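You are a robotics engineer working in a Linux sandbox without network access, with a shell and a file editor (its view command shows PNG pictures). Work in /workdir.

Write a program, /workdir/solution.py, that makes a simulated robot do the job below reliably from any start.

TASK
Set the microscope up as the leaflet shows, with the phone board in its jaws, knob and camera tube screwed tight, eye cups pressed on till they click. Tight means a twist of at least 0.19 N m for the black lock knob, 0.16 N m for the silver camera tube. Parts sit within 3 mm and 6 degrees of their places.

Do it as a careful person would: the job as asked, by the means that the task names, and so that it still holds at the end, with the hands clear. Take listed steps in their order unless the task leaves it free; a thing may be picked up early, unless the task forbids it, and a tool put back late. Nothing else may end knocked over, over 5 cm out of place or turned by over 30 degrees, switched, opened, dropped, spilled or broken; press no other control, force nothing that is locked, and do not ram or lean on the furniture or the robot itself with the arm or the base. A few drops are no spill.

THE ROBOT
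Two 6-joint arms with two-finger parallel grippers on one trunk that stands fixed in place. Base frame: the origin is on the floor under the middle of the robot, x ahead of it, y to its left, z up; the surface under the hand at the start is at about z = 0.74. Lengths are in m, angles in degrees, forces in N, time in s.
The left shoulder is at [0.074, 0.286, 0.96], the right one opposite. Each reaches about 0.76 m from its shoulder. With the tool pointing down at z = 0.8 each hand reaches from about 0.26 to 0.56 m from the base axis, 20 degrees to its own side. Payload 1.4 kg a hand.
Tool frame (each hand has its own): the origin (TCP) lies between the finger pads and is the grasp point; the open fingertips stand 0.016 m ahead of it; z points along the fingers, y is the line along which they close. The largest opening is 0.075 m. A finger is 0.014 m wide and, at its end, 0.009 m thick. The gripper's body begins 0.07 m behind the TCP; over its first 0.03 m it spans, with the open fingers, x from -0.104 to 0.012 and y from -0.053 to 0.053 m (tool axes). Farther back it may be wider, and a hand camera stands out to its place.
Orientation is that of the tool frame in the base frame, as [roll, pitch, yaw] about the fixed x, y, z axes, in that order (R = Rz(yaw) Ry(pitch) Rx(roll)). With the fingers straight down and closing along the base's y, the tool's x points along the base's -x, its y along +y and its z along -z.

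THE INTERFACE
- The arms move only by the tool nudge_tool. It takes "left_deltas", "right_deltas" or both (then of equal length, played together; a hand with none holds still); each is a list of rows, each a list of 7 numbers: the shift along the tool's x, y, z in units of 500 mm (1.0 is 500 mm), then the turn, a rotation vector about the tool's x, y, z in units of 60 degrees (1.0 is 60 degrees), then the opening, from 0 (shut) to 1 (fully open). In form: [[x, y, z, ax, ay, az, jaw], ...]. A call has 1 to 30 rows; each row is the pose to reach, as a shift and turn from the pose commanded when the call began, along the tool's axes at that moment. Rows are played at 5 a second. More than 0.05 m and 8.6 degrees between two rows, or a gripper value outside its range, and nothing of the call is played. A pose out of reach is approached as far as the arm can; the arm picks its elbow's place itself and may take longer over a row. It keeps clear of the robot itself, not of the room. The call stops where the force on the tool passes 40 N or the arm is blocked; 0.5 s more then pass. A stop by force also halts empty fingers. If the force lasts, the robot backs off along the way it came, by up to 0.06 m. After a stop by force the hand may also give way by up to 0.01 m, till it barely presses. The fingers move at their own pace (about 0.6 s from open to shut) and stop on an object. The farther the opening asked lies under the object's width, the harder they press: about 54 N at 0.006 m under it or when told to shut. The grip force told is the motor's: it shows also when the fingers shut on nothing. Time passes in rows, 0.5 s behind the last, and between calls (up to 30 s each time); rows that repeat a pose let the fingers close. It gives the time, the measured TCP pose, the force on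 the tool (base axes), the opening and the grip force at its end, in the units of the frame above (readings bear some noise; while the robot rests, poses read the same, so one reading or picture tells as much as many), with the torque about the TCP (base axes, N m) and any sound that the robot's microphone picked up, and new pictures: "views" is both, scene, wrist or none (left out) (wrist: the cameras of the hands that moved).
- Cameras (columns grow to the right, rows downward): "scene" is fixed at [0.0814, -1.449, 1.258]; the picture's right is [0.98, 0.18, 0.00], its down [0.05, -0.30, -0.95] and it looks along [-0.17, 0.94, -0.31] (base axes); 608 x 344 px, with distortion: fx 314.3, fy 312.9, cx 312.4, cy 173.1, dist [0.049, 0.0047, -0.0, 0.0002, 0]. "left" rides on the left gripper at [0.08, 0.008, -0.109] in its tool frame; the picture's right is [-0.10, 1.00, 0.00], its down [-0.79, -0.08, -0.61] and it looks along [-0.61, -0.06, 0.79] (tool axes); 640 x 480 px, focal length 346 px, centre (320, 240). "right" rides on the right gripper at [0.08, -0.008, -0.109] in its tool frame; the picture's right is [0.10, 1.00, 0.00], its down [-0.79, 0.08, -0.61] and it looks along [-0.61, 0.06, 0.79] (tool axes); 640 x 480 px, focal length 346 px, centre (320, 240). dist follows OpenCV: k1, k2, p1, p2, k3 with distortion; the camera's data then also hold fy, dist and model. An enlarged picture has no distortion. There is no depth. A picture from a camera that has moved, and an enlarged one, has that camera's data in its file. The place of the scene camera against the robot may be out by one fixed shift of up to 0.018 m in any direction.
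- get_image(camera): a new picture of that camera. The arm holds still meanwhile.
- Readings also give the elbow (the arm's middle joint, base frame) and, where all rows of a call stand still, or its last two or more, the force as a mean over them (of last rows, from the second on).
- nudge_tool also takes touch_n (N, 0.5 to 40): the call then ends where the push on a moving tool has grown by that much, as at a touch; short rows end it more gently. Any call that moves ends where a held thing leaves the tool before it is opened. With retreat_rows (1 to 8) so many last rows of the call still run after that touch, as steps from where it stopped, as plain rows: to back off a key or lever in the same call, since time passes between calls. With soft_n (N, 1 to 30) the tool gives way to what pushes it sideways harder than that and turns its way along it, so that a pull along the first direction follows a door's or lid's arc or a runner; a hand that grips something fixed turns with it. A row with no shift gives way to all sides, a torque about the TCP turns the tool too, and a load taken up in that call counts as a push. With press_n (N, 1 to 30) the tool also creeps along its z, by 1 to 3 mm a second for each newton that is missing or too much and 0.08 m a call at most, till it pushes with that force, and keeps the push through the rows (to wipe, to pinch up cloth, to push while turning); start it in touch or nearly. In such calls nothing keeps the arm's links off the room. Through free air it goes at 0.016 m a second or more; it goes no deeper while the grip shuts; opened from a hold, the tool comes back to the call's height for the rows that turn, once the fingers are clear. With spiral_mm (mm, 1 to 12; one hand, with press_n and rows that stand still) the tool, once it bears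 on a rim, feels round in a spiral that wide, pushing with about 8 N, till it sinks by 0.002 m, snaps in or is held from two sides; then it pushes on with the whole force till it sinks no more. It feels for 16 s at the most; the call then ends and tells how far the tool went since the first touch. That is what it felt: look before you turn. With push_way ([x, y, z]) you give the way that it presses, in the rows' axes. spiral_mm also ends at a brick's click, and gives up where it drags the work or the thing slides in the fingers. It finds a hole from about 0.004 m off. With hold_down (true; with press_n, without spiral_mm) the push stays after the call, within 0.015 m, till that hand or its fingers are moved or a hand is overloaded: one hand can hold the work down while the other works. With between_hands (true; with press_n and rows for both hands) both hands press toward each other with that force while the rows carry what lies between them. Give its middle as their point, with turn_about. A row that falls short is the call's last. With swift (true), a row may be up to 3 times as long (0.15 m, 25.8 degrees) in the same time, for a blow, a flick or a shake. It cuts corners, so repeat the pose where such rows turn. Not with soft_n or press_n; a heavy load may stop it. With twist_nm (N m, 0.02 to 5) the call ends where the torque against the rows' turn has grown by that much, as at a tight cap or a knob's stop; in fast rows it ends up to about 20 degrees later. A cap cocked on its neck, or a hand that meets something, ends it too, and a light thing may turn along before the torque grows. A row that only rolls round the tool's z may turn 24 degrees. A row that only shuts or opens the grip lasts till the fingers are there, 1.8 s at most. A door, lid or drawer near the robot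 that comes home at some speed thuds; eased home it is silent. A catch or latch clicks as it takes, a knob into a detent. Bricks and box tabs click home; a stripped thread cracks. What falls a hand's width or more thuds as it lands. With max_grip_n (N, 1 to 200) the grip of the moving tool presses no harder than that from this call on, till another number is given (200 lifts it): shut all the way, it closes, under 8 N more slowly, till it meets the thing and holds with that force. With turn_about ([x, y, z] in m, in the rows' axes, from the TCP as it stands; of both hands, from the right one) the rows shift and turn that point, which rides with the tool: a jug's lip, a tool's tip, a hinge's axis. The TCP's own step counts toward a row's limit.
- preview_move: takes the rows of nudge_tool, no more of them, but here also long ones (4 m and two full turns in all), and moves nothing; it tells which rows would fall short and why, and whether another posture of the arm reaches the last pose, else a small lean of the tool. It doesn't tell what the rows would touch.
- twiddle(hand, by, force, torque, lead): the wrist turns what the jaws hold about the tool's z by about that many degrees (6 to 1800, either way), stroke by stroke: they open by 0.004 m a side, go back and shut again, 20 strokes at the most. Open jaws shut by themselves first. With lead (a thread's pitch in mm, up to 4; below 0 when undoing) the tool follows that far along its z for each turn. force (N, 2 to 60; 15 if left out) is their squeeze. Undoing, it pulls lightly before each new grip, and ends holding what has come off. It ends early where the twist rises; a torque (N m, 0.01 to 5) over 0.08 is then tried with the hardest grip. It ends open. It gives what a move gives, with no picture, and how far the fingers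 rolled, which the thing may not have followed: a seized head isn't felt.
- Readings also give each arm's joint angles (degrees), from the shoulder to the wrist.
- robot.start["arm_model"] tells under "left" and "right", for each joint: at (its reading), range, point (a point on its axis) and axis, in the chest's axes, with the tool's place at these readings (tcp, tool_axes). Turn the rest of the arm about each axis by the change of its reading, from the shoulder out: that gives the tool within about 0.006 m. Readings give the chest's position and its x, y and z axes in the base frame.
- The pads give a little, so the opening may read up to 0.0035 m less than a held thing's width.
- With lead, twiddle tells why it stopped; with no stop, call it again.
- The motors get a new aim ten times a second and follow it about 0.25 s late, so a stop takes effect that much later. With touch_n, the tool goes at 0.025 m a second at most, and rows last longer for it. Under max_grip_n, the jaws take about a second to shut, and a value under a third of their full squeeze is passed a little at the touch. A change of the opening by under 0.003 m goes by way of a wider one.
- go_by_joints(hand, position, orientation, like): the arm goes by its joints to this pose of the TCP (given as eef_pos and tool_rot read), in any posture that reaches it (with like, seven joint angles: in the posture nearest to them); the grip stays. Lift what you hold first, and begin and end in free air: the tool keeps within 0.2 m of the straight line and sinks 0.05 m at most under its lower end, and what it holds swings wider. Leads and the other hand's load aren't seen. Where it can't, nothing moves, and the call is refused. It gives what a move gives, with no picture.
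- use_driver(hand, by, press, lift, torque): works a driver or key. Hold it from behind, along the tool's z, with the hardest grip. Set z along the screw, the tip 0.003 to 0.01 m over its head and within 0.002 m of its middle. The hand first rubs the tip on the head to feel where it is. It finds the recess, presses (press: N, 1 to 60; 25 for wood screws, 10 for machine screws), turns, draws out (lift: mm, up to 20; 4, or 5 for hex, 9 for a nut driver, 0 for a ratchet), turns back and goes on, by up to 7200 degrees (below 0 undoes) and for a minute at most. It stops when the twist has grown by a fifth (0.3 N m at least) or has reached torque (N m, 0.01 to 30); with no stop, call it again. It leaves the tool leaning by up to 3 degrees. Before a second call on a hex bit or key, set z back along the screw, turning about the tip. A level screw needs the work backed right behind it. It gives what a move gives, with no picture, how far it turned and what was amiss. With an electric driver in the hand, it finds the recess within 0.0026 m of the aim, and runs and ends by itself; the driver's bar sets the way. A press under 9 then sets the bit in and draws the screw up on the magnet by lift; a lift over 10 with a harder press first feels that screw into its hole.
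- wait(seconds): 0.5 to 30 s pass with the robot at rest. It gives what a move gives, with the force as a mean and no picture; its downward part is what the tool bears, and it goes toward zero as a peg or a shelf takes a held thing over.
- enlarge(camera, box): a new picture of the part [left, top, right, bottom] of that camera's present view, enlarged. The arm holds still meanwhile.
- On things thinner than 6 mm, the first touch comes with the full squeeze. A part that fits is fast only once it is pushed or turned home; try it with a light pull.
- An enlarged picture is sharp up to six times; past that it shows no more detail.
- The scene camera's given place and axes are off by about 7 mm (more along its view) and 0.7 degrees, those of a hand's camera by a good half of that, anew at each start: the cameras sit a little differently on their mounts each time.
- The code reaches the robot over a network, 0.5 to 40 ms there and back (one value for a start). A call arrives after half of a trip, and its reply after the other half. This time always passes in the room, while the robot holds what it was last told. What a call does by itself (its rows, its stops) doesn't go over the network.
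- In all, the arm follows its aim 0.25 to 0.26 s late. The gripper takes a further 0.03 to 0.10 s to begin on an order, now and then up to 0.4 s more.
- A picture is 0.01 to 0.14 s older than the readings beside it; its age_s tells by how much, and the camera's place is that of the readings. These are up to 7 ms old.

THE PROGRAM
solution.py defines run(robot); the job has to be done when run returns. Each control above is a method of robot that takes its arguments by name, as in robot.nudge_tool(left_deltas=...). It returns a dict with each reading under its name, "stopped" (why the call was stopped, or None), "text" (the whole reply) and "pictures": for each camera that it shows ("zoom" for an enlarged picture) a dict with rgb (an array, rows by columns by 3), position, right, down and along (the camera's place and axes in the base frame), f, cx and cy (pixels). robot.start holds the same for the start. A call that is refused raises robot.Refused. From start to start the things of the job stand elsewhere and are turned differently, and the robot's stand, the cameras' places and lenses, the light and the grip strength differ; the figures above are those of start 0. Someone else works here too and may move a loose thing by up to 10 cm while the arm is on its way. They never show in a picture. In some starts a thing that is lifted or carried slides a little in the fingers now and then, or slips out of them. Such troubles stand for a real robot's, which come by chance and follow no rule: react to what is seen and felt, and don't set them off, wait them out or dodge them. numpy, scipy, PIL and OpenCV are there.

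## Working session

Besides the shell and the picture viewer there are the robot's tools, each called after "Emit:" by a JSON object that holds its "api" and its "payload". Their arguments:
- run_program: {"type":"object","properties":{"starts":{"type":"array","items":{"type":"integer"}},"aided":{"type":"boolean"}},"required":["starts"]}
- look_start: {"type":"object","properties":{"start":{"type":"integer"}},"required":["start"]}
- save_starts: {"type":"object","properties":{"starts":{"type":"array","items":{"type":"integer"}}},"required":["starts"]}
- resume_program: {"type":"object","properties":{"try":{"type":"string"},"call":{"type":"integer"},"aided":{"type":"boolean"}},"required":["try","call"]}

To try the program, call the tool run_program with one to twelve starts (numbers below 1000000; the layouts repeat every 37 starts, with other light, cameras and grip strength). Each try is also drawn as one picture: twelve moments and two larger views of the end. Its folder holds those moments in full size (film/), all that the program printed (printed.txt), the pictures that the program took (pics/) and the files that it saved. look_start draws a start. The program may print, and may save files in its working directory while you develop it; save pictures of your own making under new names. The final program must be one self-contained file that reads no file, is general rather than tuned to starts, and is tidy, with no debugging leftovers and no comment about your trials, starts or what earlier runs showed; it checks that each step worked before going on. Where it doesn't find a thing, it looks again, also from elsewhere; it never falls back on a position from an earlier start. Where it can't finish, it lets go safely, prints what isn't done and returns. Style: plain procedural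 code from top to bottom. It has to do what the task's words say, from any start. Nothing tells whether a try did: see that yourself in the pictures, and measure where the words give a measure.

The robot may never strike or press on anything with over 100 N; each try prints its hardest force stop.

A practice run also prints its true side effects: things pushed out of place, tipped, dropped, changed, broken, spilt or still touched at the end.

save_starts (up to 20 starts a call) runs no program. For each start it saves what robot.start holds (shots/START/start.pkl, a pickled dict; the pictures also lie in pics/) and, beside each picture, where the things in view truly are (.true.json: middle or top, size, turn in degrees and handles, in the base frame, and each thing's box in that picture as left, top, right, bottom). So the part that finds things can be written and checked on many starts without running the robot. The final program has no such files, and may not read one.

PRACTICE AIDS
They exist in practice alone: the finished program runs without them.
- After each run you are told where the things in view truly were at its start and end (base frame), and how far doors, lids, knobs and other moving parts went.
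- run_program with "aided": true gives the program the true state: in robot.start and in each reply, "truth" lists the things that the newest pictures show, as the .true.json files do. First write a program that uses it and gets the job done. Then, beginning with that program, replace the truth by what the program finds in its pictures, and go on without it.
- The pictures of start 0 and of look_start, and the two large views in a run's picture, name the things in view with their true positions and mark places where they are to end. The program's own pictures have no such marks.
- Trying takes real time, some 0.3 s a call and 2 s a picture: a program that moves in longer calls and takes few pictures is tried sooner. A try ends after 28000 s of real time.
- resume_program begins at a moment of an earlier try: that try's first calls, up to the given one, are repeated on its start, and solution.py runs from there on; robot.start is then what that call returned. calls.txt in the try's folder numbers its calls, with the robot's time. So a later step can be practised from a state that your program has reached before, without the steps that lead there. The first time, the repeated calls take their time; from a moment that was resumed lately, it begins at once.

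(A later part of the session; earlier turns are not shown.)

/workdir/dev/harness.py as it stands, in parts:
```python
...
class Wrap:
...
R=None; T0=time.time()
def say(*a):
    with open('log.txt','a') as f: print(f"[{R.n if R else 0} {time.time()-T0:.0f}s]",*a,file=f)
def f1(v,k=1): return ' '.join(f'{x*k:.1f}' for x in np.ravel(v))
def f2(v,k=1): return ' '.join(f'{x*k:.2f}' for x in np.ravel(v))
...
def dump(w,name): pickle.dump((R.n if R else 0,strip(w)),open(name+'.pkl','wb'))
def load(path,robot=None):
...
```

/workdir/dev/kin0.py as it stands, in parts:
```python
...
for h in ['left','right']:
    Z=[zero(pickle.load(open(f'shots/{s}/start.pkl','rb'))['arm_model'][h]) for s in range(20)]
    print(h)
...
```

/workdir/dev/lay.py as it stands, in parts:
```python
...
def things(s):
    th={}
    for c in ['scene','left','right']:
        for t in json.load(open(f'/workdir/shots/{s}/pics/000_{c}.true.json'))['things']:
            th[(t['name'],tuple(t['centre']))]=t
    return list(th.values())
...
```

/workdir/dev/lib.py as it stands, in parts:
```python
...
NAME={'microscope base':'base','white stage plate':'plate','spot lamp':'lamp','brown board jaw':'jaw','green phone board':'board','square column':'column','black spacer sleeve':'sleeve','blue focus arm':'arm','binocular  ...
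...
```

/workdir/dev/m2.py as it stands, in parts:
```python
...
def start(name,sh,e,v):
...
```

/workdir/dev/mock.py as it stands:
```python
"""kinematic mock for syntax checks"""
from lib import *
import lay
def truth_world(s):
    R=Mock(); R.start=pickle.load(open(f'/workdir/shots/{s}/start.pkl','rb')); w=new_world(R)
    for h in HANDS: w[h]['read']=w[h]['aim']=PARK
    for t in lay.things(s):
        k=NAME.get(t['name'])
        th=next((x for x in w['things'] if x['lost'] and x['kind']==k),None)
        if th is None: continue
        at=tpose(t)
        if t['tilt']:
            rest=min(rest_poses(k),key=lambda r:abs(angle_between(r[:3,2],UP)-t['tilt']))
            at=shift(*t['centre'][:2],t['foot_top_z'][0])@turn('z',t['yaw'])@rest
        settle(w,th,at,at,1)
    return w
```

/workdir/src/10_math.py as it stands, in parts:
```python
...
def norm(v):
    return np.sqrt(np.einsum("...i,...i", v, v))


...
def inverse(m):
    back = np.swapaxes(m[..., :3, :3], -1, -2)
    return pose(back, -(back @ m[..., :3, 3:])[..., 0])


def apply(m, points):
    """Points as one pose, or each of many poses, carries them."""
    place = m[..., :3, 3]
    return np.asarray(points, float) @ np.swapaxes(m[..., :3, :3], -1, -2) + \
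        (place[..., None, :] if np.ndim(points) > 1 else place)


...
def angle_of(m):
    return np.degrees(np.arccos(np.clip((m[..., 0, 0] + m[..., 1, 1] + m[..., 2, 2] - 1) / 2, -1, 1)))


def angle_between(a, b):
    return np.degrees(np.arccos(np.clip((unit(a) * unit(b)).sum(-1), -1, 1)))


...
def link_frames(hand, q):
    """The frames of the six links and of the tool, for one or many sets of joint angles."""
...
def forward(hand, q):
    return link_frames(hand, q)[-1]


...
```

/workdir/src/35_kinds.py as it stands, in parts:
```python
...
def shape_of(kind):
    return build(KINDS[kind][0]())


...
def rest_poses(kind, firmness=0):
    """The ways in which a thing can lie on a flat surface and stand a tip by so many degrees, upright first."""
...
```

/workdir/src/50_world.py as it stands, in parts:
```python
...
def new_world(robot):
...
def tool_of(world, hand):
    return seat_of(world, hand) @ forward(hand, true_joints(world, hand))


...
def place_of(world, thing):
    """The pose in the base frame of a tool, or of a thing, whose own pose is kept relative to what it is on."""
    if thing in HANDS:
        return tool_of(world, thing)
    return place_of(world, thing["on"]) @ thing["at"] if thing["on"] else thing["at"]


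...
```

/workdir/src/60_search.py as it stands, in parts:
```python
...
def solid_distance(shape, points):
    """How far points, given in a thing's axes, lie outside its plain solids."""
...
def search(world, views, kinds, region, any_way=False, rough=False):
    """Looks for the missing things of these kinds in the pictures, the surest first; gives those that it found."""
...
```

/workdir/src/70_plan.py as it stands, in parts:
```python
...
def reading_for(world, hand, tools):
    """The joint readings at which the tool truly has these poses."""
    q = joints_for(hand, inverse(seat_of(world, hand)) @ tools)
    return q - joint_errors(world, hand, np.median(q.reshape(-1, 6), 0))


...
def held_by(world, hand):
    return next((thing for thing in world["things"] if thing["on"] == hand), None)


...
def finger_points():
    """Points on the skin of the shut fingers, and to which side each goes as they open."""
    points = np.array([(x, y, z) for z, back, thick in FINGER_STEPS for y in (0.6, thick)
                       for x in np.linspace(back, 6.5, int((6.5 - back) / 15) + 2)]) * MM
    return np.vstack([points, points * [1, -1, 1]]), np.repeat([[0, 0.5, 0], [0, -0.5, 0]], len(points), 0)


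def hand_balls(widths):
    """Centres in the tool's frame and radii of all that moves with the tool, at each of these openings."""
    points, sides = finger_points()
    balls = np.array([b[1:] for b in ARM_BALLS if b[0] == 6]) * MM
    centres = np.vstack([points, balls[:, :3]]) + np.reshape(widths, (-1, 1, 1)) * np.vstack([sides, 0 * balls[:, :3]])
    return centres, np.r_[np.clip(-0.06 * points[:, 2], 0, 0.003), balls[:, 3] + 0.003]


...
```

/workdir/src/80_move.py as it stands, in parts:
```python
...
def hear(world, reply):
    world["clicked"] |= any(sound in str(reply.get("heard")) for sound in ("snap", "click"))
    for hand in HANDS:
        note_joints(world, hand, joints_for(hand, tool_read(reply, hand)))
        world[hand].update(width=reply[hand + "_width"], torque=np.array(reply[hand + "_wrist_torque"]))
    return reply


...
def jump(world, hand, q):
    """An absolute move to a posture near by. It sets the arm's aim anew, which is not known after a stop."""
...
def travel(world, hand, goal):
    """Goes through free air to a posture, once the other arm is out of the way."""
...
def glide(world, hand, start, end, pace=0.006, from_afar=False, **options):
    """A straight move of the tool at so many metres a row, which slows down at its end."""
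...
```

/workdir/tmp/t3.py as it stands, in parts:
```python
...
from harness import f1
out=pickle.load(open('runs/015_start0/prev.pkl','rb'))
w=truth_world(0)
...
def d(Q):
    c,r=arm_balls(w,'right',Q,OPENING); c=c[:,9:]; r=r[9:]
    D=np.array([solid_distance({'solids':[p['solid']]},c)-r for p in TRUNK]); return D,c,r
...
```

```bash
cd /workdir && cat tmp/t3.py; python - <<'EOF'
import sys; sys.path.insert(0,'dev')
from lib import *
import re,collections
out=pickle.load(open('runs/015_start0/prev.pkl','rb'))
c=collections.Counter(re.sub(r'[\d.]+','#',re.sub(r'row [\d, ]+','row ',t.split('\n')[0]))[:150] for q,t in out)
for k,v in c.most_common(12): print(v,k)
print(pickle.load(open('shots/0/start.pkl','rb'))['arm_model']['left'])
EOF
cat > solution.py <<'EOF'
import sys; sys.path.insert(0,'/workdir/dev')
import harness
from harness import *
def goto(robot,h,q):
    M=forward(h,q)
    return robot.go_by_joints(hand=h,position=M[:3,3].tolist(),like=np.insert(q,2,0).tolist(),orientation=Rotation.from_matrix(M[:3,:3]).as_euler('xyz',degrees=True).tolist())
def prev(robot,h,q0,Q):
    steps=inverse(forward(h,q0))@forward(h,Q)
    if angle_of(steps).max()>170: return None
    rows=np.c_[steps[:,:3,3]/.5,Rotation.from_matrix(steps[:,:3,:3]).as_rotvec(degrees=True)/60,np.ones(len(Q))]
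    return robot.preview_move(**{h+'_deltas':rows.tolist()})['text']
def run(robot):
    os.system('(sleep 20; top -b -n 1 | head -15 > top.txt) &')
    w=new_world(robot); w['floor']=TABLE+.17; travel(w,'right',PARK); travel(w,'left',PARK)
    h='left'; q0=np.array([0,10,100,40,90,0.]); goto(robot,h,q0); t0=time.time()
    print(prev(robot,h,q0,np.linspace(q0,[-25,-3.8,159.9,-9.5,70.2,-38.1],31)[1:]))
    print(prev(robot,h,q0,np.vstack([np.linspace(q0,[36.6,-28.4,109,89.5,102.9,60.3],16)[1:],np.linspace([36.6,-28.4,109,89.5,102.9,60.3],[-33.9,22.1,135.3,42.5,75.9,38.5],16)[1:]])))
    rng=np.random.default_rng(0); out=[]
    while len(out)<500 and time.time()-t0<200:
        q=rng.uniform([-95,-70,100,-90,15,-125],[95,50,178,90,165,125]); T=forward(h,q)
        if T[2,3]<.745 or T[0,3]<.12 or T[2,2]>.2 or T[2,3]>1.15: continue
        Q=np.linspace(q0,q,31)[1:]; t=prev(robot,h,q0,Q)
        if t: out.append((Q,t))
    pickle.dump(out,open('prev.pkl','wb')); print(len(out),time.time()-t0)
EOF
```

```text
import sys,re; sys.path.insert(0,'/workdir/dev')
from mock import *
from harness import f1
out=pickle.load(open('runs/015_start0/prev.pkl','rb'))
w=truth_world(0)
for h in HANDS: w[h]['errors'][:]=0
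from collections import Counter
print(Counter(re.sub(r'[\d.,]+ ?','',t)[:110] for Q,t in out).most_common(4))
B=[];F=[]
for Q,t in out:
    m=re.search(r'row (\d+): the arm would meet',t)
    if m: B.append(Q[int(m[1])-1]); F+=list(Q[:int(m[1])-1])
    elif 'short' not in t: F+=list(Q)
B=np.array(B);F=np.array(F); print(len(B),len(F))
def d(Q):
    c,r=arm_balls(w,'right',Q,OPENING); c=c[:,9:]; r=r[9:]
    D=np.array([solid_distance({'solids':[p['solid']]},c)-r for p in TRUNK]); return D,c,r
D,c,r=d(B)
for k in range(len(B))[:22]:
    i,j=np.unravel_index(D[:,k].argmin(),D[:,k].shape); print(i,f1(D[i,k,j],1e3),f1(c[k,j],1e3),f1(r[j],1e3),'q',f1(B[k]))
for i in range(4):
    a=D.min(2); sel=a.argmin(0)==i
    print(i,sel.sum(),np.sort(a[i][sel]*1e3).round(),'free min',np.sort(d(F)[0][i].min(1)*1e3)[:5].round())
192 every row is in reach
67 right hand would fall short: row (row : the arm would meet the robot's body; short by # m and # degrees; no clear posture reaches the last pose from h
1 right hand would fall short: row (row : the arm would meet the other arm; short by # m and # degrees; no clear posture reaches the last pose from here
{'at': [44.89, 17.93, 0.0, 87.3, 74.3, 90.56, 44.34], 'range': [[-148.0, 173.0], [-88.0, 118.0], [0.0, 0.0], [2.0, 175.0], [-88.0, 88.0], [2.0, 178.0], [-118.0, 118.0]], 'point': [[0.06, 0.3, -0.0409], [0.0742, 0.2859, 0.0], [0.0742, 0.2859, 0.0], [0.1317, 0.2285, 0.2512], [0.3103, 0.0505, 0.2447], [0.3388, 0.0223, 0.171], [0.3112, 0.0502, 0.1354]], 'axis': [[0.0, 0.0, -1.0], [0.7058, 0.7084, 0.0], [0.0, 0.0, 0.0], [0.7058, 0.7084, 0.0], [0.7058, 0.7084, 0.0], [0.7084, -0.7058, 0.0082], [-0.0127, -0.0011, 0.9999]], 'slides': [False, False, False, False, False, False, False], 'tcp': [0.2689, 0.0507, 0.0039], 'tool_axes': [[-0.9999, 0.0097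, -0.0127], [0.0096, 1.0, 0.0013], [0.0127, 0.0011, -0.9999]]}
```

Emit:
{"api": "run_program", "payload": {"starts": [2], "aided": true}}

```text
start 2: the program ran to its end; ended at 22 s after 507 calls; force stops 0; side effects: none; picture: runs/036_start2/film.png
truly, at the start (base frame, m): microscope base middle [0.329, -0.06, 0.773], turned -89.0 degrees; white stage plate middle [0.253, -0.302, 0.745], turned -82.0 degrees; brown board jaw middle [0.275, 0.428, 0.753], turned -88.0 degrees; spot lamp middle [0.517, 0.141, 0.749], turned 64.0 degrees; brown board jaw middle [0.5, -0.012, 0.753], turned 176.0 degrees; spot lamp middle [0.613, 0.25, 0.749], turned -90.0 degrees; green phone board middle [0.278, -0.457, 0.754], turned -95.0 degrees; square column middle [0.554, 0.327, 0.817], turned -69.0 degrees; black spacer sleeve middle [0.628, -0.408, 0.764], turned 68.0 degrees; blue focus arm middle [0.437, -0.448, 0.765], turned -91.0 degrees; binocular body middle [0.401, -0.315, 0.802], turned 53.0 degrees; eyepiece middle [0.59, 0.019, 0.766], turned 22.0 degrees; eyepiece middle [0.574, -0.096, 0.766], turned 102.0 degrees; red eyepiece camera middle [0.524, 0.048, 0.768], turned -7.0 degrees; black lock knob middle [0.539, -0.233, 0.749], turned 39.0 degrees; rubber eye cup middle [0.495, 0.425, 0.747], turned -98.0 degrees
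truly, at the end (base frame, m): microscope base middle [0.329, -0.06, 0.773], turned -89.0 degrees; white stage plate middle [0.253, -0.302, 0.745], turned -82.0 degrees; brown board jaw middle [0.275, 0.428, 0.753], turned -88.0 degrees; spot lamp middle [0.517, 0.141, 0.749], turned 64.0 degrees; brown board jaw middle [0.5, -0.012, 0.753], turned 176.0 degrees; spot lamp middle [0.613, 0.25, 0.749], turned -90.0 degrees; green phone board middle [0.278, -0.457, 0.754], turned -95.0 degrees; square column middle [0.554, 0.327, 0.817], turned -69.0 degrees; black spacer sleeve middle [0.628, -0.408, 0.764], turned 68.0 degrees; blue focus arm middle [0.437, -0.448, 0.765], turned -91.0 degrees; binocular body middle [0.401, -0.315, 0.802], turned 53.0 degrees; eyepiece middle [0.59, 0.019, 0.766], turned 22.0 degrees; eyepiece middle [0.574, -0.096, 0.766], turned 102.0 degrees; red eyepiece camera middle [0.524, 0.048, 0.768], turned -7.0 degrees; black lock knob middle [0.539, -0.233, 0.749], turned 39.0 degrees; rubber eye cup middle [0.495, 0.425, 0.747], turned -98.0 degrees
left hand would fall short: row 30 (row 30: the arm would meet the robot's body; short by 0.007 m and 1.0 degrees; no clear posture reaches the last pose from here; it does with the tool turned by [-11.0, 4.0, -9.0] degrees about the base axes)
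left hand would fall short: row 15 (row 15: joint 4 at its end (1 is at the shoulder); short by 0.009 m and 1.0 degrees; another posture of the arm reaches the last pose)
500 159.34398412704468
```

```bash
cd /workdir && cat runs/036_start2/top.txt | cut -c1-110; cat > tmp/t11.py <<'EOF'
import sys,re; sys.path.insert(0,'/workdir/dev')
from harness import *
from collections import Counter
B=[];F=[]
for run,h in (('036_start2','left'),('015_start0','right')):
    out=pickle.load(open(f'/workdir/runs/{run}/prev.pkl','rb'))
    if __name__=='__main__': print(Counter((re.findall(r'row \d+: ([^;]*)',t)+['ok'])[0][:60] for Q,t in out).most_common(9))
    for Q,t in out:
        m=re.search(r'row (\d+): ([^;]*)',t)
        if m:
            F+=list(Q[:int(m[1])-1])
            if 'meet the robot' in m[2] or 'itself' in m[2]: B.append(Q[int(m[1])-1])
        else: F+=list(Q)
B=np.array(B);F=np.array(F)
if __name__=='__main__':
    print(len(B),len(F))
    f=np.array(link_frames('left',B))
    for k in range(40):
        print(f1(B[k]),'| tcp',f1(f[6,k,:3,3],1e3),'| wrist',f1(f[3,k,:3,3],1e3))
EOF
python tmp/t11.py
```

```text
top - 12:57:19 up  5:22,  0 users,  load average: 0.11, 0.24, 0.74
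Tasks: 77 total, 1 running, 76 sleep, 0 d-sleep, 0 stopped, 0 zombie
%Cpu(s):  4.2 us,  4.2 sy,  0.0 ni, 83.3 id,  4.2 wa,  0.0 hi,  0.0 si,  4.2 st 
MiB Mem :   3987.3 total,   3483.3 free,    402.5 used,    323.5 buff/cache     
MiB Swap:      0.0 total,      0.0 free,      0.0 used.   3584.8 avail Mem 

  PID USER      PR  NI    VIRT    RES    SHR S  %CPU  %MEM     TIME+ COMMAND
    1 root      10 -10   69388  14608   9976 S   4.8   0.4   1:44.92 process_a+
 6063 agent     20   0   18552  14724   8764 S   4.8   0.4   0:00.64 python3.13
 6066 agent     20   0  403680  93120  47616 S   4.8   2.3   0:02.49 python3.13
    2 root      20   0       0      0      0 S   0.0   0.0   0:00.00 kthreadd
    3 root      20   0       0      0      0 S   0.0   0.0   0:00.00 pool_work+
    4 root       0 -20       0      0      0 I   0.0   0.0   0:00.00 kworker/R+
    5 root       0 -20       0      0      0 I   0.0   0.0   0:00.00 kworker/R+
    6 root       0 -20       0      0      0 I   0.0   0.0   0:00.00 kworker/R+
[('ok', 368), ("the arm would meet the robot's body", 114), ('joint 6 at its end (1 is at the shoulder)', 10), ('joint 3 at its end (1 is at the shoulder)', 5), ('joint 4 at its end (1 is at the shoulder)', 2), ('joint 3, 6 at its end (1 is at the shoulder)', 1)]
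[('ok', 192), ("the arm would meet the robot's body", 67), ('the arm would meet the other arm', 1)]
181 21809
-11.9 16.0 140.7 67.7 47.6 42.0 | tcp 183.2 189.2 908.9 | wrist 299.6 350.4 1012.7
62.3 37.7 100.9 59.5 145.3 87.6 | tcp 309.3 66.0 830.7 | wrist 240.8 -43.9 1024.8
-22.7 -11.7 157.8 17.9 62.3 -49.5 | tcp 254.6 329.6 813.4 | wrist 201.1 359.0 1048.8
48.1 21.7 134.7 68.3 132.6 41.4 | tcp 191.2 290.0 874.6 | wrist 240.5 98.5 1004.9
-17.2 35.3 138.0 17.6 50.2 5.6 | tcp 264.8 248.6 751.8 | wrist 309.3 377.1 939.1
4.5 -59.3 176.6 12.9 16.0 68.2 | tcp 135.6 122.5 971.4 | wrist 98.1 297.0 1035.8
-45.8 18.9 145.2 40.6 33.7 -33.1 | tcp 232.8 298.2 836.8 | wrist 220.7 465.1 990.7
62.4 27.4 128.5 -2.9 135.4 42.2 | tcp 314.8 22.9 791.7 | wrist 197.2 37.3 995.2
42.9 19.5 128.3 54.0 99.2 -16.8 | tcp 205.7 218.2 829.7 | wrist 272.2 103.2 1033.2
-49.7 6.8 153.3 22.0 49.9 -82.8 | tcp 230.7 387.3 783.0 | wrist 183.6 445.7 1012.0
15.8 -4.5 152.0 29.9 59.8 86.9 | tcp 208.0 131.8 853.5 | wrist 234.7 250.6 1049.0
27.5 -4.6 152.0 46.5 123.1 -40.1 | tcp 202.8 354.7 865.0 | wrist 221.0 216.1 1049.1
52.4 -13.3 161.6 20.5 129.1 -70.3 | tcp 265.7 257.5 863.7 | wrist 145.0 189.7 1040.1
9.8 3.1 155.8 1.7 131.2 5.0 | tcp 279.4 370.6 812.1 | wrist 235.8 269.8 1016.7
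42.4 -1.7 173.8 -12.7 160.7 -20.4 | tcp 248.3 347.5 867.8 | wrist 137.9 228.9 989.5
-33.6 18.9 141.4 55.6 51.8 43.3 | tcp 221.5 255.5 867.3 | wrist 263.8 435.5 999.4
-5.0 -25.4 149.6 59.2 66.9 -74.8 | tcp 178.9 284.1 867.8 | wrist 202.4 312.4 1110.3
55.9 0.7 147.9 -6.3 116.4 44.0 | tcp 279.0 60.2 839.4 | wrist 173.4 132.8 1046.0
-67.0 -34.2 154.3 58.4 75.4 68.1 | tcp 175.1 362.8 882.1 | wrist 104.4 404.7 1107.1
29.3 -19.9 159.2 55.8 134.4 -81.9 | tcp 208.1 386.1 906.5 | wrist 178.1 233.9 1061.7
46.9 -15.3 148.5 64.9 120.0 -17.3 | tcp 173.2 317.4 902.7 | wrist 176.1 175.8 1090.8
16.0 -43.8 138.1 56.4 65.5 4.1 | tcp 191.6 187.5 975.3 | wrist 142.8 276.2 1192.2
8.8 4.8 156.9 17.2 49.7 105.7 | tcp 227.2 132.6 836.1 | wrist 233.7 273.1 1009.2
-6.0 19.3 154.2 -5.4 138.7 34.6 | tcp 248.7 429.0 767.1 | wrist 253.6 320.3 972.6
4.4 -36.2 143.6 47.4 115.8 29.5 | tcp 244.0 339.0 929.8 | wrist 175.4 291.2 1157.0
-20.7 32.0 131.5 57.7 49.9 -76.8 | tcp 207.1 276.1 800.6 | wrist 328.5 401.7 966.3
-38.9 -44.2 147.1 73.0 48.8 66.0 | tcp 212.1 243.2 979.5 | wrist 128.5 355.4 1153.1
-80.2 5.0 169.9 -24.0 67.0 -59.4 | tcp 127.6 514.5 762.3 | wrist 81.2 422.7 984.4
30.1 27.8 164.4 -18.4 159.6 -87.1 | tcp 282.2 369.2 851.0 | wrist 189.9 224.8 941.4
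-44.2 32.6 142.3 31.3 55.7 -10.8 | tcp 199.4 314.1 768.9 | wrist 234.9 469.9 943.7
15.7 -20.7 167.3 10.2 30.4 90.7 | tcp 168.5 97.3 925.1 | wrist 167.4 269.7 1035.4
-28.7 -37.5 140.1 52.3 64.8 -2.5 | tcp 239.6 319.7 951.8 | wrist 157.7 353.4 1174.5
54.9 8.0 146.2 -2.3 139.7 55.9 | tcp 313.7 118.4 830.7 | wrist 185.0 122.1 1027.0
-17.1 -46.3 142.9 72.8 55.1 100.6 | tcp 214.5 210.9 992.7 | wrist 135.9 323.4 1173.7
-27.6 -59.7 135.2 63.8 33.9 -21.0 | tcp 208.8 231.8 1049.8 | wrist 72.5 306.5 1212.8
69.1 16.2 125.6 12.8 106.7 84.9 | tcp 206.1 -65.8 833.9 | wrist 164.4 27.0 1057.9
37.8 10.4 163.6 -1.7 118.6 -72.1 | tcp 262.6 290.1 782.4 | wrist 180.7 206.2 982.3
-18.1 -37.2 154.1 77.0 25.6 21.0 | tcp 141.4 161.6 995.0 | wrist 160.7 332.8 1113.0
51.0 9.1 169.6 -71.4 118.8 50.9 | tcp 315.9 63.9 880.3 | wrist 140.2 201.0 977.1
51.2 -26.3 145.4 52.5 152.4 48.0 | tcp 252.9 270.8 947.3 | wrist 151.6 185.8 1129.8
```

```bash
cd /workdir && cat > tmp/t12.py <<'EOF'
import sys; sys.path.insert(0,'/workdir/tmp')
from t11 import *
def balls(Q):
    f=np.array(link_frames('left',Q)); c,r=hand_balls(OPENING)
    links=[b for b in ARM_BALLS if b[0]<6]
    C=np.concatenate([apply(f[b[0]],np.array([b[1:4]])*MM) for b in links]+[apply(f[6],c)],1)
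    return C,np.r_[[b[4]*MM+.005 for b in links],r],np.vstack([np.array(links)[:,1:4]*MM,c[0]])
def d(Q):
    C,r,L=balls(Q)
    D=np.array([solid_distance({'solids':[p['solid']]},C[:,7:])-np.maximum(r[7:]+.012,.037) for p in TRUNK]); return D,C[:,7:],L[7:]
B2=np.vstack([B,[[-27,-6,158.5,-7.5,71.5,-36]]])
D,C,L=d(B2); m=D.min((0,2)); print('blocked',np.percentile(m*1e3,[0,10,50,75,90,95,100]).round())
DF=np.concatenate([d(F[i:i+2000])[0].min((0,2)) for i in range(0,len(F),2000)]); print('free',np.percentile(DF*1e3,[0,.1,1,5]).round(),(DF<0).sum())
for k in np.argsort(-m)[:25]:
    i,j=np.unravel_index(D[:,k].argmin(),D[:,k].shape); print(i,f1(m[k],1e3),'at',f1(C[k,j],1e3),'ball',f1(L[j],1e3),'q',f1(B2[k]))
EOF
python tmp/t12.py
```

```text
blocked [-56. -39.  -9.  -0.   8.  14.  22.]
free [-56. -35. -14.  19.] 472
0 21.7 at 145.2 103.5 918.2 ball 0.0 0.0 0.0 q 66.5 14.0 158.6 -24.7 149.0 -68.5
0 21.5 at 187.0 294.5 857.8 ball 80.0 0.0 -114.0 q -17.2 35.3 138.0 17.6 50.2 5.6
0 20.2 at 188.2 306.3 793.6 ball 80.0 0.0 -114.0 q -6.0 19.3 154.2 -5.4 138.7 34.6
0 19.6 at 179.4 -88.9 870.9 ball 80.0 0.0 -114.0 q 55.9 35.0 133.5 -34.3 93.0 99.8
0 19.1 at 181.1 110.1 789.5 ball 6.5 -59.5 -60.0 q 66.7 24.1 140.7 1.5 125.3 -26.3
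0 18.3 at 179.2 -17.1 868.5 ball 80.0 0.0 -114.0 q 48.4 30.6 149.7 -40.1 88.2 105.3
0 18.0 at 196.8 220.8 867.8 ball 0.0 0.0 0.0 q 30.1 27.8 164.4 -18.4 159.6 -87.1
0 16.5 at 184.5 4.2 830.9 ball 80.0 0.0 -114.0 q 62.3 37.7 100.9 59.5 145.3 87.6
0 14.4 at 181.2 134.3 851.6 ball 80.0 0.0 -114.0 q 25.4 36.0 140.9 -15.7 47.0 43.2
0 13.8 at 179.7 -23.6 855.5 ball 80.0 0.0 -114.0 q 62.7 34.8 102.6 23.3 120.0 39.4
0 13.7 at 181.7 275.4 808.2 ball 80.0 0.0 -114.0 q -11.4 43.4 141.9 -5.2 23.0 0.0
0 13.5 at 179.4 419.8 855.2 ball 80.0 0.0 -114.0 q -27.0 -6.0 158.5 -7.5 71.5 -36.0
0 13.0 at 179.5 58.7 852.9 ball 80.0 0.0 -114.0 q 51.0 9.1 169.6 -71.4 118.8 50.9
0 11.6 at 173.2 349.0 865.6 ball 80.0 0.0 -114.0 q -30.0 15.2 144.5 13.8 57.3 -7.8
0 11.5 at 179.5 257.0 831.7 ball 80.0 0.0 -114.0 q 21.6 14.4 150.8 -0.7 125.6 15.2
0 10.4 at 178.4 85.1 830.0 ball 80.0 0.0 -114.0 q 54.9 8.0 146.2 -2.3 139.7 55.9
0 9.6 at 174.6 174.7 857.6 ball 80.0 0.0 -114.0 q 52.5 -6.7 158.9 -20.6 120.1 6.3
0 8.8 at 175.7 334.5 850.8 ball 80.0 0.0 -114.0 q -4.5 16.2 143.4 30.1 45.9 -43.9
0 8.1 at 176.1 31.6 802.0 ball 80.0 0.0 -114.0 q 62.4 27.4 128.5 -2.9 135.4 42.2
0 4.5 at 172.5 12.3 819.5 ball 80.0 0.0 -114.0 q 70.2 34.2 116.1 -2.1 125.2 12.3
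0 4.1 at 160.9 1.0 860.0 ball 6.5 59.5 -60.0 q 69.1 16.2 125.6 12.8 106.7 84.9
0 4.1 at 166.1 199.7 783.5 ball -101.0 -54.0 -66.0 q 37.8 10.4 163.6 -1.7 118.6 -72.1
0 3.5 at 171.5 39.1 822.7 ball 80.0 0.0 -114.0 q 61.5 17.3 150.8 -54.2 103.7 18.8
0 3.2 at 164.8 39.8 845.5 ball -88.0 -59.5 -60.0 q 53.6 11.0 144.3 1.6 89.3 -58.8
0 3.1 at 164.8 221.4 845.2 ball -74.5 -59.5 -60.0 q -12.5 20.3 164.5 -5.1 26.9 -108.3
```

```bash
cd /workdir && cat > tmp/t13.py <<'EOF'
import sys; sys.path.insert(0,'/workdir/tmp')
from t11 import *
import t11
from scipy.optimize import least_squares
B2=np.vstack([B,[[-27,-6,158.5,-7.5,71.5,-36]]])
fB=np.array(link_frames('left',B2)); fF=np.array(link_frames('left',F))
# spheres: link,x,y,z,r
S0=np.array([(6,80,0,-114,55),(6,0,0,0,30),(6,-10,35,-70,45),(6,-10,-35,-70,45),(6,-80,35,-70,45),(6,-80,-35,-70,45),(6,-44,0,-130,50),(4,0,0,0,50),(6,0,40,-10,25),(6,0,-40,-10,25)],float)
P0=np.array([125,440,840,60,60,1020,-30,45.])
def dist(f,S,P,det=False):
    C=np.stack([apply(f[int(l)],S[k,1:4]*MM)/MM for k,l in enumerate(S0[:,0])],1)
    def sd(o): return norm(np.maximum(o,0))+np.minimum(o.max(-1),0)
    box=sd(np.stack([C[...,0]-P[0],np.abs(C[...,1])-P[1],C[...,2]-P[2]],-1))
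    dr=sd(np.stack([np.hypot(C[...,0]-P[3],np.abs(C[...,1])-300)-P[4],C[...,2]-P[5]],-1))
    mast=np.hypot(C[...,0]-P[6],C[...,1])-P[7]
    D=np.stack([box,dr,mast])-S[:,4]
    return D if det else D.min((0,2))
near=dist(fF,S0,P0)<45; fF=fF[:,near]; print(near.sum())
def un(x): 
    S=S0.copy(); S[:,1:]+=x[:S0[:,1:].size].reshape(-1,4); return S,P0+x[S0[:,1:].size:]
def res(x):
    S,P=un(x); b=dist(fB,S,P); f=dist(fF,S,P)
    return np.r_[2*np.maximum(b+1,0),np.minimum(f,0),x*.06]
r=least_squares(res,np.zeros(S0[:,1:].size+8),loss='soft_l1',f_scale=2,diff_step=None,x_scale=10,max_nfev=80)
S,P=un(r.x); print(S.round(),P.round())
b=dist(fB,S,P); f=dist(fF,S,P); print('blocked',np.sort(b)[-12:].round(1),'free',np.sort(f)[:12].round(1),(f<0).sum())
D=dist(fB,S,P,True); print(Counter(tuple(map(int,np.unravel_index(D[:,k].argmin(),D[:,k].shape))) for k in range(len(b))))
EOF
python tmp/t13.py
```

```text
2239
[[   6.   83.    9. -114.   29.]
 [   6.   -2.   -8.   -4.   25.]
 [   6.   -0.   53.  -54.   26.]
 [   6.   -9.  -57.  -59.   24.]
 [   6.  -74.   31.  -58.   46.]
 [   6.  -74.  -40.  -59.   36.]
 [   6.  -64.    5. -130.   65.]
 [   4.    3.   -9.    4.   47.]
 [   6.   -7.   34.  -10.   36.]
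 [   6.   -0.  -32.   -1.   31.]] [153. 421. 847.  52.  57. 997. -36.  39.]
blocked [ 0.   1.1  1.1  1.3  1.3  2.8  3.5  3.9  4.5  5.8  6.6 11.2] free [-33.4 -22.5 -12.9 -12.9 -12.1 -12.  -11.5 -11.4 -10.7  -7.8  -7.3  -7.3] 77
Counter({(0, 0): 31, (1, 0): 29, (0, 9): 27, (0, 8): 21, (0, 3): 20, (0, 5): 12, (0, 4): 8, (0, 6): 6, (0, 2): 6, (1, 2): 5, (1, 6): 4, (1, 7): 3, (1, 3): 3, (1, 4): 2, (1, 8): 2, (1, 5): 1, (0, 1): 1, (1, 9): 1})
```

```bash
cd /workdir && cat > tmp/t12.py <<'EOF'
import sys; sys.path.insert(0,'/workdir/tmp')
from t11 import *
from scipy.optimize import least_squares
def balls(Q):
    f=np.array(link_frames('left',Q)); c,r=hand_balls(OPENING)
    links=[b for b in ARM_BALLS if b[0]<6]
    C=np.concatenate([apply(f[b[0]],np.array([b[1:4]])*MM) for b in links]+[apply(f[6],c)],1)
    return C[:,7:]/MM,np.r_[[b[4]*MM+.005 for b in links],r][7:]/MM,np.vstack([np.array(links)[:,1:4]*MM,c[0]])[7:]/MM
B2=np.vstack([B,[[-27,-6,158.5,-7.5,71.5,-36]]])
CB,r,L=balls(B2); CF=balls(F)[0]
n=len(finger_points()[0]); grp=np.r_[0,0,[1]*n,2,2,[3]*20,4,5,5]; assert len(grp)==len(r)
def dist(C,x):
    def sd(o): return norm(np.maximum(o,0))+np.minimum(o.max(-1),0)
    box=sd(np.stack([C[...,0]-125,np.abs(C[...,1])-440-x[6],C[...,2]-840-x[7]],-1))
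    dr=sd(np.stack([np.hypot(C[...,0]-60-x[8],np.abs(C[...,1])-300)-60-x[9],C[...,2]-1020-x[10]],-1))
    mast=np.hypot(C[...,0]+30,C[...,1])-45
    return np.stack([box,dr,mast])-r-20-x[grp]
near=dist(CF,np.zeros(11)).min((0,2))<30; CF=CF[near]; QF=F[near]
def res(x): return np.r_[3*np.maximum(dist(CB,x).min((0,2))+1,0),np.minimum(dist(CF,x).min((0,2)),0),x*.1]
x=least_squares(res,np.zeros(11),loss='soft_l1',f_scale=2,x_scale=10,max_nfev=40).x; print(x.round())
b=dist(CB,x).min((0,2)); D=dist(CF,x); f=D.min((0,2)); print('blocked',np.sort(b)[-12:].round(1),'free',np.sort(f)[:12].round(1),(f<0).sum(),(f<-5).sum())
for k in np.argsort(f)[:10]:
    i,j=np.unravel_index(D[:,k].argmin(),D[:,k].shape); print(i,f1(f[k]),'at',f1(CF[k,j]),'ball',f1(L[j]),'q',f1(QF[k]))
D=dist(CB,x)
for k in np.argsort(-b)[:6]:
    i,j=np.unravel_index(D[:,k].argmin(),D[:,k].shape); print(i,f1(b[k]),'at',f1(CB[k,j]),'ball',f1(L[j]),'q',f1(B2[k]))
EOF
python tmp/t12.py
```

```text
[-43.  21.   0.  15.   8.   0. -33. -11. -18. -21. -46.]
blocked [ 4.8  5.   5.   5.4  5.9  6.1  8.3  9.5  9.9 10.4 12.4 18. ] free [-38.8 -35.  -32.8 -30.8 -27.3 -25.2 -24.  -23.6 -23.3 -21.  -19.9 -18.4] 128 65
2 -38.8 at 30.0 25.3 1008.8 ball 80.0 0.0 -114.0 q 88.9 -17.0 129.1 9.1 121.1 35.8
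0 -35.0 at 148.9 254.3 769.1 ball 80.0 0.0 -114.0 q -6.9 42.1 169.1 -69.6 42.5 12.0
2 -32.8 at 40.9 5.5 1061.4 ball 80.0 0.0 -114.0 q 71.6 5.8 101.1 79.1 101.2 85.5
0 -30.8 at 133.2 413.1 766.2 ball 6.5 44.5 16.3 q -80.6 57.2 109.8 62.1 72.6 40.5
2 -27.3 at 47.7 -15.4 921.9 ball -84.0 -38.0 -82.0 q 93.0 29.5 98.9 70.4 125.3 -54.6
2 -25.2 at 44.5 25.2 1008.6 ball 80.0 0.0 -114.0 q 86.0 -16.1 128.1 10.1 120.0 34.6
0 -24.0 at 160.0 256.3 766.7 ball 80.0 0.0 -114.0 q -6.6 40.9 166.7 -65.8 44.2 11.6
2 -23.6 at 28.1 -55.4 906.9 ball 80.0 0.0 -114.0 q 89.2 25.0 101.9 31.6 131.8 50.6
0 -23.3 at 137.5 419.5 765.1 ball 6.5 44.5 16.3 q -77.6 55.6 109.1 61.7 73.2 39.0
2 -21.0 at 52.7 6.8 1062.5 ball 80.0 0.0 -114.0 q 69.2 6.1 100.7 78.1 100.8 82.7
0 18.0 at 204.5 290.8 795.8 ball -84.0 -38.0 -82.0 q 30.1 27.8 164.4 -18.4 159.6 -87.1
0 12.4 at 198.8 95.4 833.2 ball -84.0 -38.0 -82.0 q 66.5 14.0 158.6 -24.7 149.0 -68.5
1 10.4 at 88.2 274.1 1041.8 ball 80.0 0.0 -114.0 q 16.2 -28.4 135.6 67.6 60.5 -4.7
0 9.9 at 179.4 -88.9 870.9 ball 80.0 0.0 -114.0 q 55.9 35.0 133.5 -34.3 93.0 99.8
0 9.5 at 187.0 294.5 857.8 ball 80.0 0.0 -114.0 q -17.2 35.3 138.0 17.6 50.2 5.6
0 8.3 at 179.2 -17.1 868.5 ball 80.0 0.0 -114.0 q 48.4 30.6 149.7 -40.1 88.2 105.3
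```

```bash
cd /workdir && cat dev/lay.py && python - <<'EOF'
import sys; sys.path.insert(0,'dev')
from harness import *
import lay
for k in ('jaw','lamp'):
    print(k,'centre',f1(shape_of(k)['centre'],1e3))
    for r in rest_poses(k):
        firm=max([f for f in range(0,45,2) if any(angle_between(x[2,:3],r[2,:3])<3 for x in rest_poses(k,f))])
        print('  up in own',f2(r[2,:3]),'tilt',round(float(angle_between(r[:3,2],UP))),'mid z',f1(apply(r,shape_of(k)['middle'])[2],1e3),'firm',firm)
for s in range(20):
    T=lay.things(s)
    print(s,len(T),' | '.join(f"{NAME[t['name']][0]} {t['centre'][0]:.2f},{t['centre'][1]:.2f},{t['centre'][2]*1e3-740:.0f} t{t['tilt']}" for t in T if NAME.get(t['name']) in('jaw','lamp')), [k for k in KINDS if sum(NAME.get(t['name'])==k for t in T)<1+(k in PAIRS) and k in NAME.values()])
EOF
```

```text
import pickle, json, numpy as np, cv2
def things(s):
    th={}
    for c in ['scene','left','right']:
        for t in json.load(open(f'/workdir/shots/{s}/pics/000_{c}.true.json'))['things']:
            th[(t['name'],tuple(t['centre']))]=t
    return list(th.values())
if __name__=='__main__':
    ims=[]
    ab={'microscope base':'BASE','white stage plate':'pl','spot lamp':'L','brown board jaw':'j','green phone board':'b','square column':'C','black spacer sleeve':'s','blue focus arm':'A','binocular body':'B','eyepiece':'e','red eyepiece camera':'r','black lock knob':'k','rubber eye cup':'c','silver camera tube':'t'}
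    for s in range(20):
        im=np.full((215,380,3),255,np.uint8)
        P=lambda x,y:(int(190-y*300),int(230-x*300))
        for sy in (.3,-.3): cv2.circle(im,P(.06,sy),int(.5*300),(220,220,220),1)
        for t in things(s):
            if t['tilt'] not in (0,90) or (t['tilt']==90 and t['name']!='spot lamp') or abs(t['foot_top_z'][0]-.74)>.001 and t['name']!='green phone board': print(s,t['name'],t['centre'],t['tilt'],t['foot_top_z'])
            sx,sy=t['size'][:2]
            if t['name']=='spot lamp': sx,sy=.03,.03
            a=np.radians(t['yaw']);R=np.array([[np.cos(a),-np.sin(a)],[np.sin(a),np.cos(a)]])
            c=np.array(t['centre'][:2])
            pts=np.array([P(*(c+R@[i*sx/2,j*sy/2])) for i,j in((1,1),(1,-1),(-1,-1),(-1,1))])
            cv2.polylines(im,[pts],True,(200,100,0),1)
            if t['name'] in('microscope base','blue focus arm','binocular body'): cv2.line(im,P(*c),P(*(c+R@[0,sy/2])),(0,0,255),1)
            cv2.putText(im,ab[t['name']],(P(*c)[0]-4,P(*c)[1]+4),0,.4,(0,0,0),1)
        cv2.putText(im,str(s),(2,15),0,.6,(0,0,255),1);cv2.rectangle(im,(0,0),(379,214),(0,0,0),1)
        ims.append(im)
    cv2.imwrite('tmp/a.png',np.vstack([np.hstack(ims[i:i+4]) for i in range(0,20,4)]))
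jaw centre -1.2 0.0 16.6
  up in own 0.00 0.00 1.00 tilt 0 mid z 13.5 firm 6
  up in own 0.00 0.41 0.91 tilt 24 mid z 13.6 firm 10
  up in own 0.00 -0.41 0.91 tilt 24 mid z 13.6 firm 10
  up in own -0.69 0.00 0.72 tilt 44 mid z 10.2 firm 12
  up in own 1.00 0.00 0.00 tilt 90 mid z 10.0 firm 40
  up in own -1.00 0.00 0.00 tilt 90 mid z 10.0 firm 30
  up in own 0.00 1.00 0.00 tilt 90 mid z 23.0 firm 18
  up in own 0.00 -1.00 0.00 tilt 90 mid z 23.0 firm 18
  up in own -0.36 0.00 -0.93 tilt 159 mid z 12.8 firm 10
  up in own 0.00 0.00 -1.00 tilt 180 mid z 13.5 firm 8
lamp centre -0.0 -5.1 39.4
  up in own 0.00 0.93 0.36 tilt 69 mid z 8.5 firm 12
  up in own 1.00 0.00 0.00 tilt 90 mid z 9.0 firm 14
  up in own -1.00 0.00 0.00 tilt 90 mid z 9.0 firm 14
  up in own 0.00 -1.00 0.00 tilt 90 mid z 21.5 firm 16
0 16 l 0.51,0.25,9 t90 | j 0.25,-0.19,13 t0 | l 0.33,0.32,9 t90 ['tray', 'jaw', 'tube']
1 16 j 0.41,-0.04,13 t0 | l 0.70,0.11,9 t90 | j 0.50,0.28,13 t0 | l 0.58,0.09,19 t52 ['tray', 'tube', 'cup']
2 16 j 0.28,0.43,13 t0 | l 0.52,0.14,9 t90 | j 0.50,-0.01,13 t0 | l 0.61,0.25,9 t90 ['tray', 'tube', 'cup']
3 16 j 0.42,0.07,13 t0 | l 0.35,0.48,9 t90 | j 0.55,0.07,10 t90 | l 0.29,0.27,9 t90 ['tray', 'tube', 'cup']
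4 16 l 0.50,0.03,9 t90 | j 0.52,0.13,13 t0 | l 0.58,-0.04,9 t90 ['tray', 'jaw', 'cup']
5 16 j 0.34,0.38,13 t0 | l 0.62,0.21,9 t90 | j 0.56,0.12,10 t90 | l 0.56,0.05,9 t90 ['tray', 'cup']
6 16 l 0.39,0.02,9 t90 | l 0.49,-0.11,9 t90 ['tray', 'jaw']
7 16 j 0.36,0.26,13 t180 | l 0.43,0.28,9 t68 | j 0.54,0.34,13 t0 | l 0.37,-0.02,9 t90 ['tray', 'sleeve', 'cup']
8 16 j 0.30,0.40,13 t0 | j 0.37,0.47,13 t0 | l 0.27,0.13,9 t90 ['tray', 'lamp', 'cup']
9 16 j 0.61,0.04,13 t0 | l 0.55,0.33,9 t90 | j 0.61,-0.12,13 t0 | l 0.58,-0.07,9 t90 ['tray', 'tube', 'cup']
10 16 j 0.47,0.36,10 t41 | j 0.27,0.03,10 t90 | l 0.53,-0.05,9 t90 ['tray', 'lamp', 'tube']
11 16 j 0.30,0.32,13 t0 | l 0.39,0.33,9 t90 | j 0.30,0.40,13 t0 | l 0.48,0.36,9 t90 ['tray', 'tube', 'cup']
12 16 j 0.41,0.39,19 t0 | l 0.58,0.29,9 t90 | j 0.58,0.19,13 t0 | l 0.61,0.42,9 t90 ['tray', 'tube', 'cup']
13 16 j 0.31,0.25,15 t28 | l 0.21,-0.03,9 t68 | j 0.27,0.33,13 t0 | l 0.49,0.11,9 t90 ['tray', 'tube', 'cup']
14 16 j 0.22,0.09,10 t90 | l 0.53,0.23,9 t68 | j 0.23,-0.01,10 t90 | l 0.60,-0.20,9 t90 ['tray', 'tube', 'cup']
15 16 l 0.48,0.19,9 t90 | j 0.45,-0.07,13 t0 | l 0.50,0.08,9 t90 ['tray', 'jaw', 'cup']
16 16 j 0.38,0.43,13 t0 | l 0.42,0.41,9 t90 | j 0.31,0.20,25 t0 ['tray', 'lamp', 'camera']
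17 16 j 0.32,0.08,13 t0 | l 0.56,0.06,9 t90 | j 0.35,0.44,13 t0 | l 0.63,-0.01,9 t90 ['tray', 'tube', 'cup']
18 16 j 0.30,0.40,13 t0 | l 0.45,0.42,9 t90 | j 0.41,0.37,13 t0 | l 0.60,-0.02,9 t90 ['tray', 'tube', 'cup']
19 16 j 0.50,0.18,18 t35 | l 0.45,0.34,9 t90 | j 0.57,0.07,13 t0 | l 0.56,-0.05,9 t90 ['tray', 'tube', 'cup']
```

```bash
cd /workdir && python dev/show.py 035_start3 118 124 244 344
```

```text
(no output)
```

View /workdir/tmp/a.png

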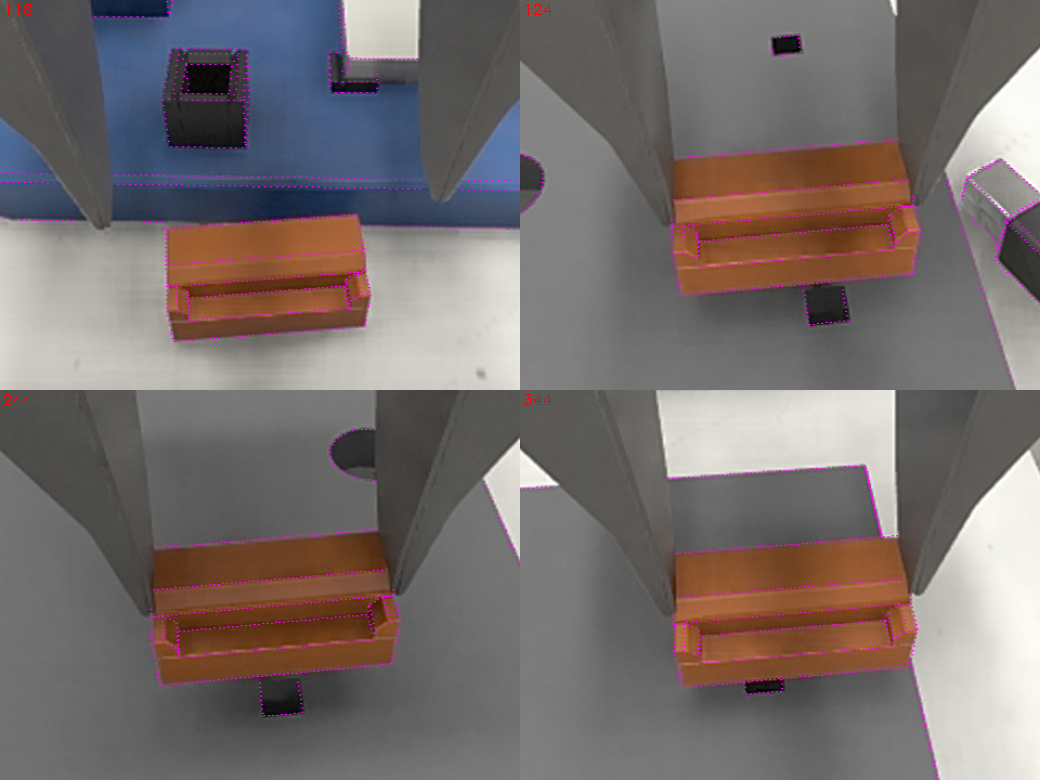

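```bash
cd /workdir && cat > dev/x5.py <<'EOF'
from harness import *
import harness
def run(robot):
    harness.R=R=Wrap(robot,128)
    n,w=load('/workdir/runs/035_start3/v124.pkl',R); hear(w,robot.start); h='left'; arm=w[h]
    arm['aim']=[r for r in pickle.load(open('/workdir/runs/035_start3/rec.pkl','rb')) if r[0]==128][0][2][-1]
    th=held_by(w,h); p0=place_of(w,th)[:3,3]
    def rep(tag,r): say(tag,f1(place_of(w,th)[:3,3]-p0,1e3),'F',f1(r[h+'_force']),'t',r['clock'],[l for l in r['text'].split('\n') if not l.startswith(('left_','right_','chest','clock','truth'))][:4])
    def spiral(mm_,n):
        way=forward(h,arm['aim'])[:3,:3].T@-UP
        r=hear(w,R.nudge_tool(left_deltas=[[0,0,0,0,0,0,0]]*2,press_n=n,spiral_mm=mm_,push_way=way.tolist())); rep(f'spiral {mm_} {n}',r); return r
    T=tool_of(w,h)
    for k,(dx,dy,s,n) in enumerate(((0,0,5,8),(2.5,0,8,6),(0,3,12,4))):
        jump(w,h,reading_for(w,h,mm(dx,dy,15)@T))
        glide(w,h,mm(dx,dy,12)@T,mm(dx,dy,-1)@T,.003,from_afar=True); rep('on rim',R.last)
        r=spiral(s,n)
        arm['aim']=arm['read']
EOF
printf "import sys; sys.path.insert(0,'/workdir/dev')\nfrom x5 import run\n" > solution.py
```

```text
(no output)
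```

Emit:
{"api": "resume_program", "payload": {"try": "035_start3", "call": 128, "aided": true}}

```text
start 3: the program ran to its end; ended at 440 s after 9 calls; force stops 0; side effects: ms jaw1 is still touched; picture: runs/037_start3/film.png
truly, at the start (base frame, m): microscope base middle [0.403, -0.05, 0.773], turned -90.0 degrees; white stage plate middle [0.338, -0.223, 0.745], turned -8.0 degrees; brown board jaw middle [0.42, 0.073, 0.753], turned -84.0 degrees; spot lamp middle [0.351, 0.477, 0.749], turned 63.0 degrees; brown board jaw middle [0.552, 0.072, 0.75], turned -175.0 degrees; spot lamp middle [0.287, 0.268, 0.749], turned -122.0 degrees; green phone board middle [0.287, -0.312, 0.754], turned -94.0 degrees; square column middle [0.563, 0.428, 0.817], turned 155.0 degrees; black spacer sleeve middle [0.559, -0.206, 0.764], turned -141.0 degrees; blue focus arm middle [0.483, -0.363, 0.765], turned 45.0 degrees; binocular body middle [0.582, -0.102, 0.802], turned 5.0 degrees; eyepiece middle [0.291, 0.354, 0.766], turned 41.0 degrees; eyepiece middle [0.443, 0.367, 0.766], turned 89.0 degrees; red eyepiece camera middle [0.658, 0.313, 0.768], turned -2.0 degrees; black lock knob middle [0.477, -0.216, 0.749], turned 133.0 degrees; rubber eye cup middle [0.597, 0.22, 0.747], turned 149.0 degrees
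truly, at the end (base frame, m): microscope base middle [0.403, -0.05, 0.773], turned -90.0 degrees; white stage plate middle [0.37, -0.05, 0.765], turned 90.0 degrees; brown board jaw middle [0.339, 0.275, 0.766], turned -90.0 degrees; spot lamp middle [0.351, 0.477, 0.749], turned 63.0 degrees; brown board jaw middle [0.37, -0.089, 0.775], turned -90.0 degrees; spot lamp middle [0.287, 0.268, 0.749], turned -122.0 degrees; green phone board middle [0.287, -0.312, 0.754], turned -94.0 degrees; square column middle [0.563, 0.428, 0.817], turned 155.0 degrees; black spacer sleeve middle [0.559, -0.206, 0.764], turned -141.0 degrees; blue focus arm middle [0.483, -0.363, 0.765], turned 45.0 degrees; binocular body middle [0.582, -0.102, 0.802], turned 5.0 degrees; eyepiece middle [0.291, 0.354, 0.766], turned 41.0 degrees; eyepiece middle [0.443, 0.367, 0.766], turned 89.0 degrees; red eyepiece camera middle [0.658, 0.313, 0.768], turned -2.0 degrees; black lock knob middle [0.477, -0.216, 0.749], turned 133.0 degrees; rubber eye cup middle [0.597, 0.22, 0.747], turned 149.0 degrees
```

```bash
cd /workdir; cat runs/037*/log.txt | cut -c1-600
```

```text
[130 465s] on rim 0.6 1.0 0.0 F -0.2 0.9 2.4 t 379.6 ["left joints allow a turn about the tool's z of: [40.0, -210.0]"]
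[131 500s] spiral 5 8 0.2 3.7 -9.0 F -5.8 0.4 10.8 t 397.4 ["left joints allow a turn about the tool's z of: [40.0, -200.0]", 'the left tool went since the first touch: [0.0003, 0.0015, -0.0001]']
[133 507s] on rim 2.8 -0.1 0.5 F 1.0 -0.1 3.9 t 401.3 ["left joints allow a turn about the tool's z of: [40.0, -210.0]"]
[134 536s] spiral 8 6 4.5 0.2 0.5 F -0.9 3.2 5.9 t 418.6 ["left joints allow a turn about the tool's z of: [40.0, -200.0]", 'the left tool went since the first touch: [0.0009, -0.0003, 0.0001]']
[136 542s] on rim 0.2 3.4 -2.0 F -0.4 0.3 2.4 t 422.6 ["left joints allow a turn about the tool's z of: [40.0, -210.0]"]
[137 575s] spiral 12 4 -1.0 11.7 -8.2 F -3.4 -1.6 5.7 t 440.1 ["left joints allow a turn about the tool's z of: [30.0, -210.0]", 'the left tool went since the first touch: [-0.0017, 0.0068, 0.0002]']
```

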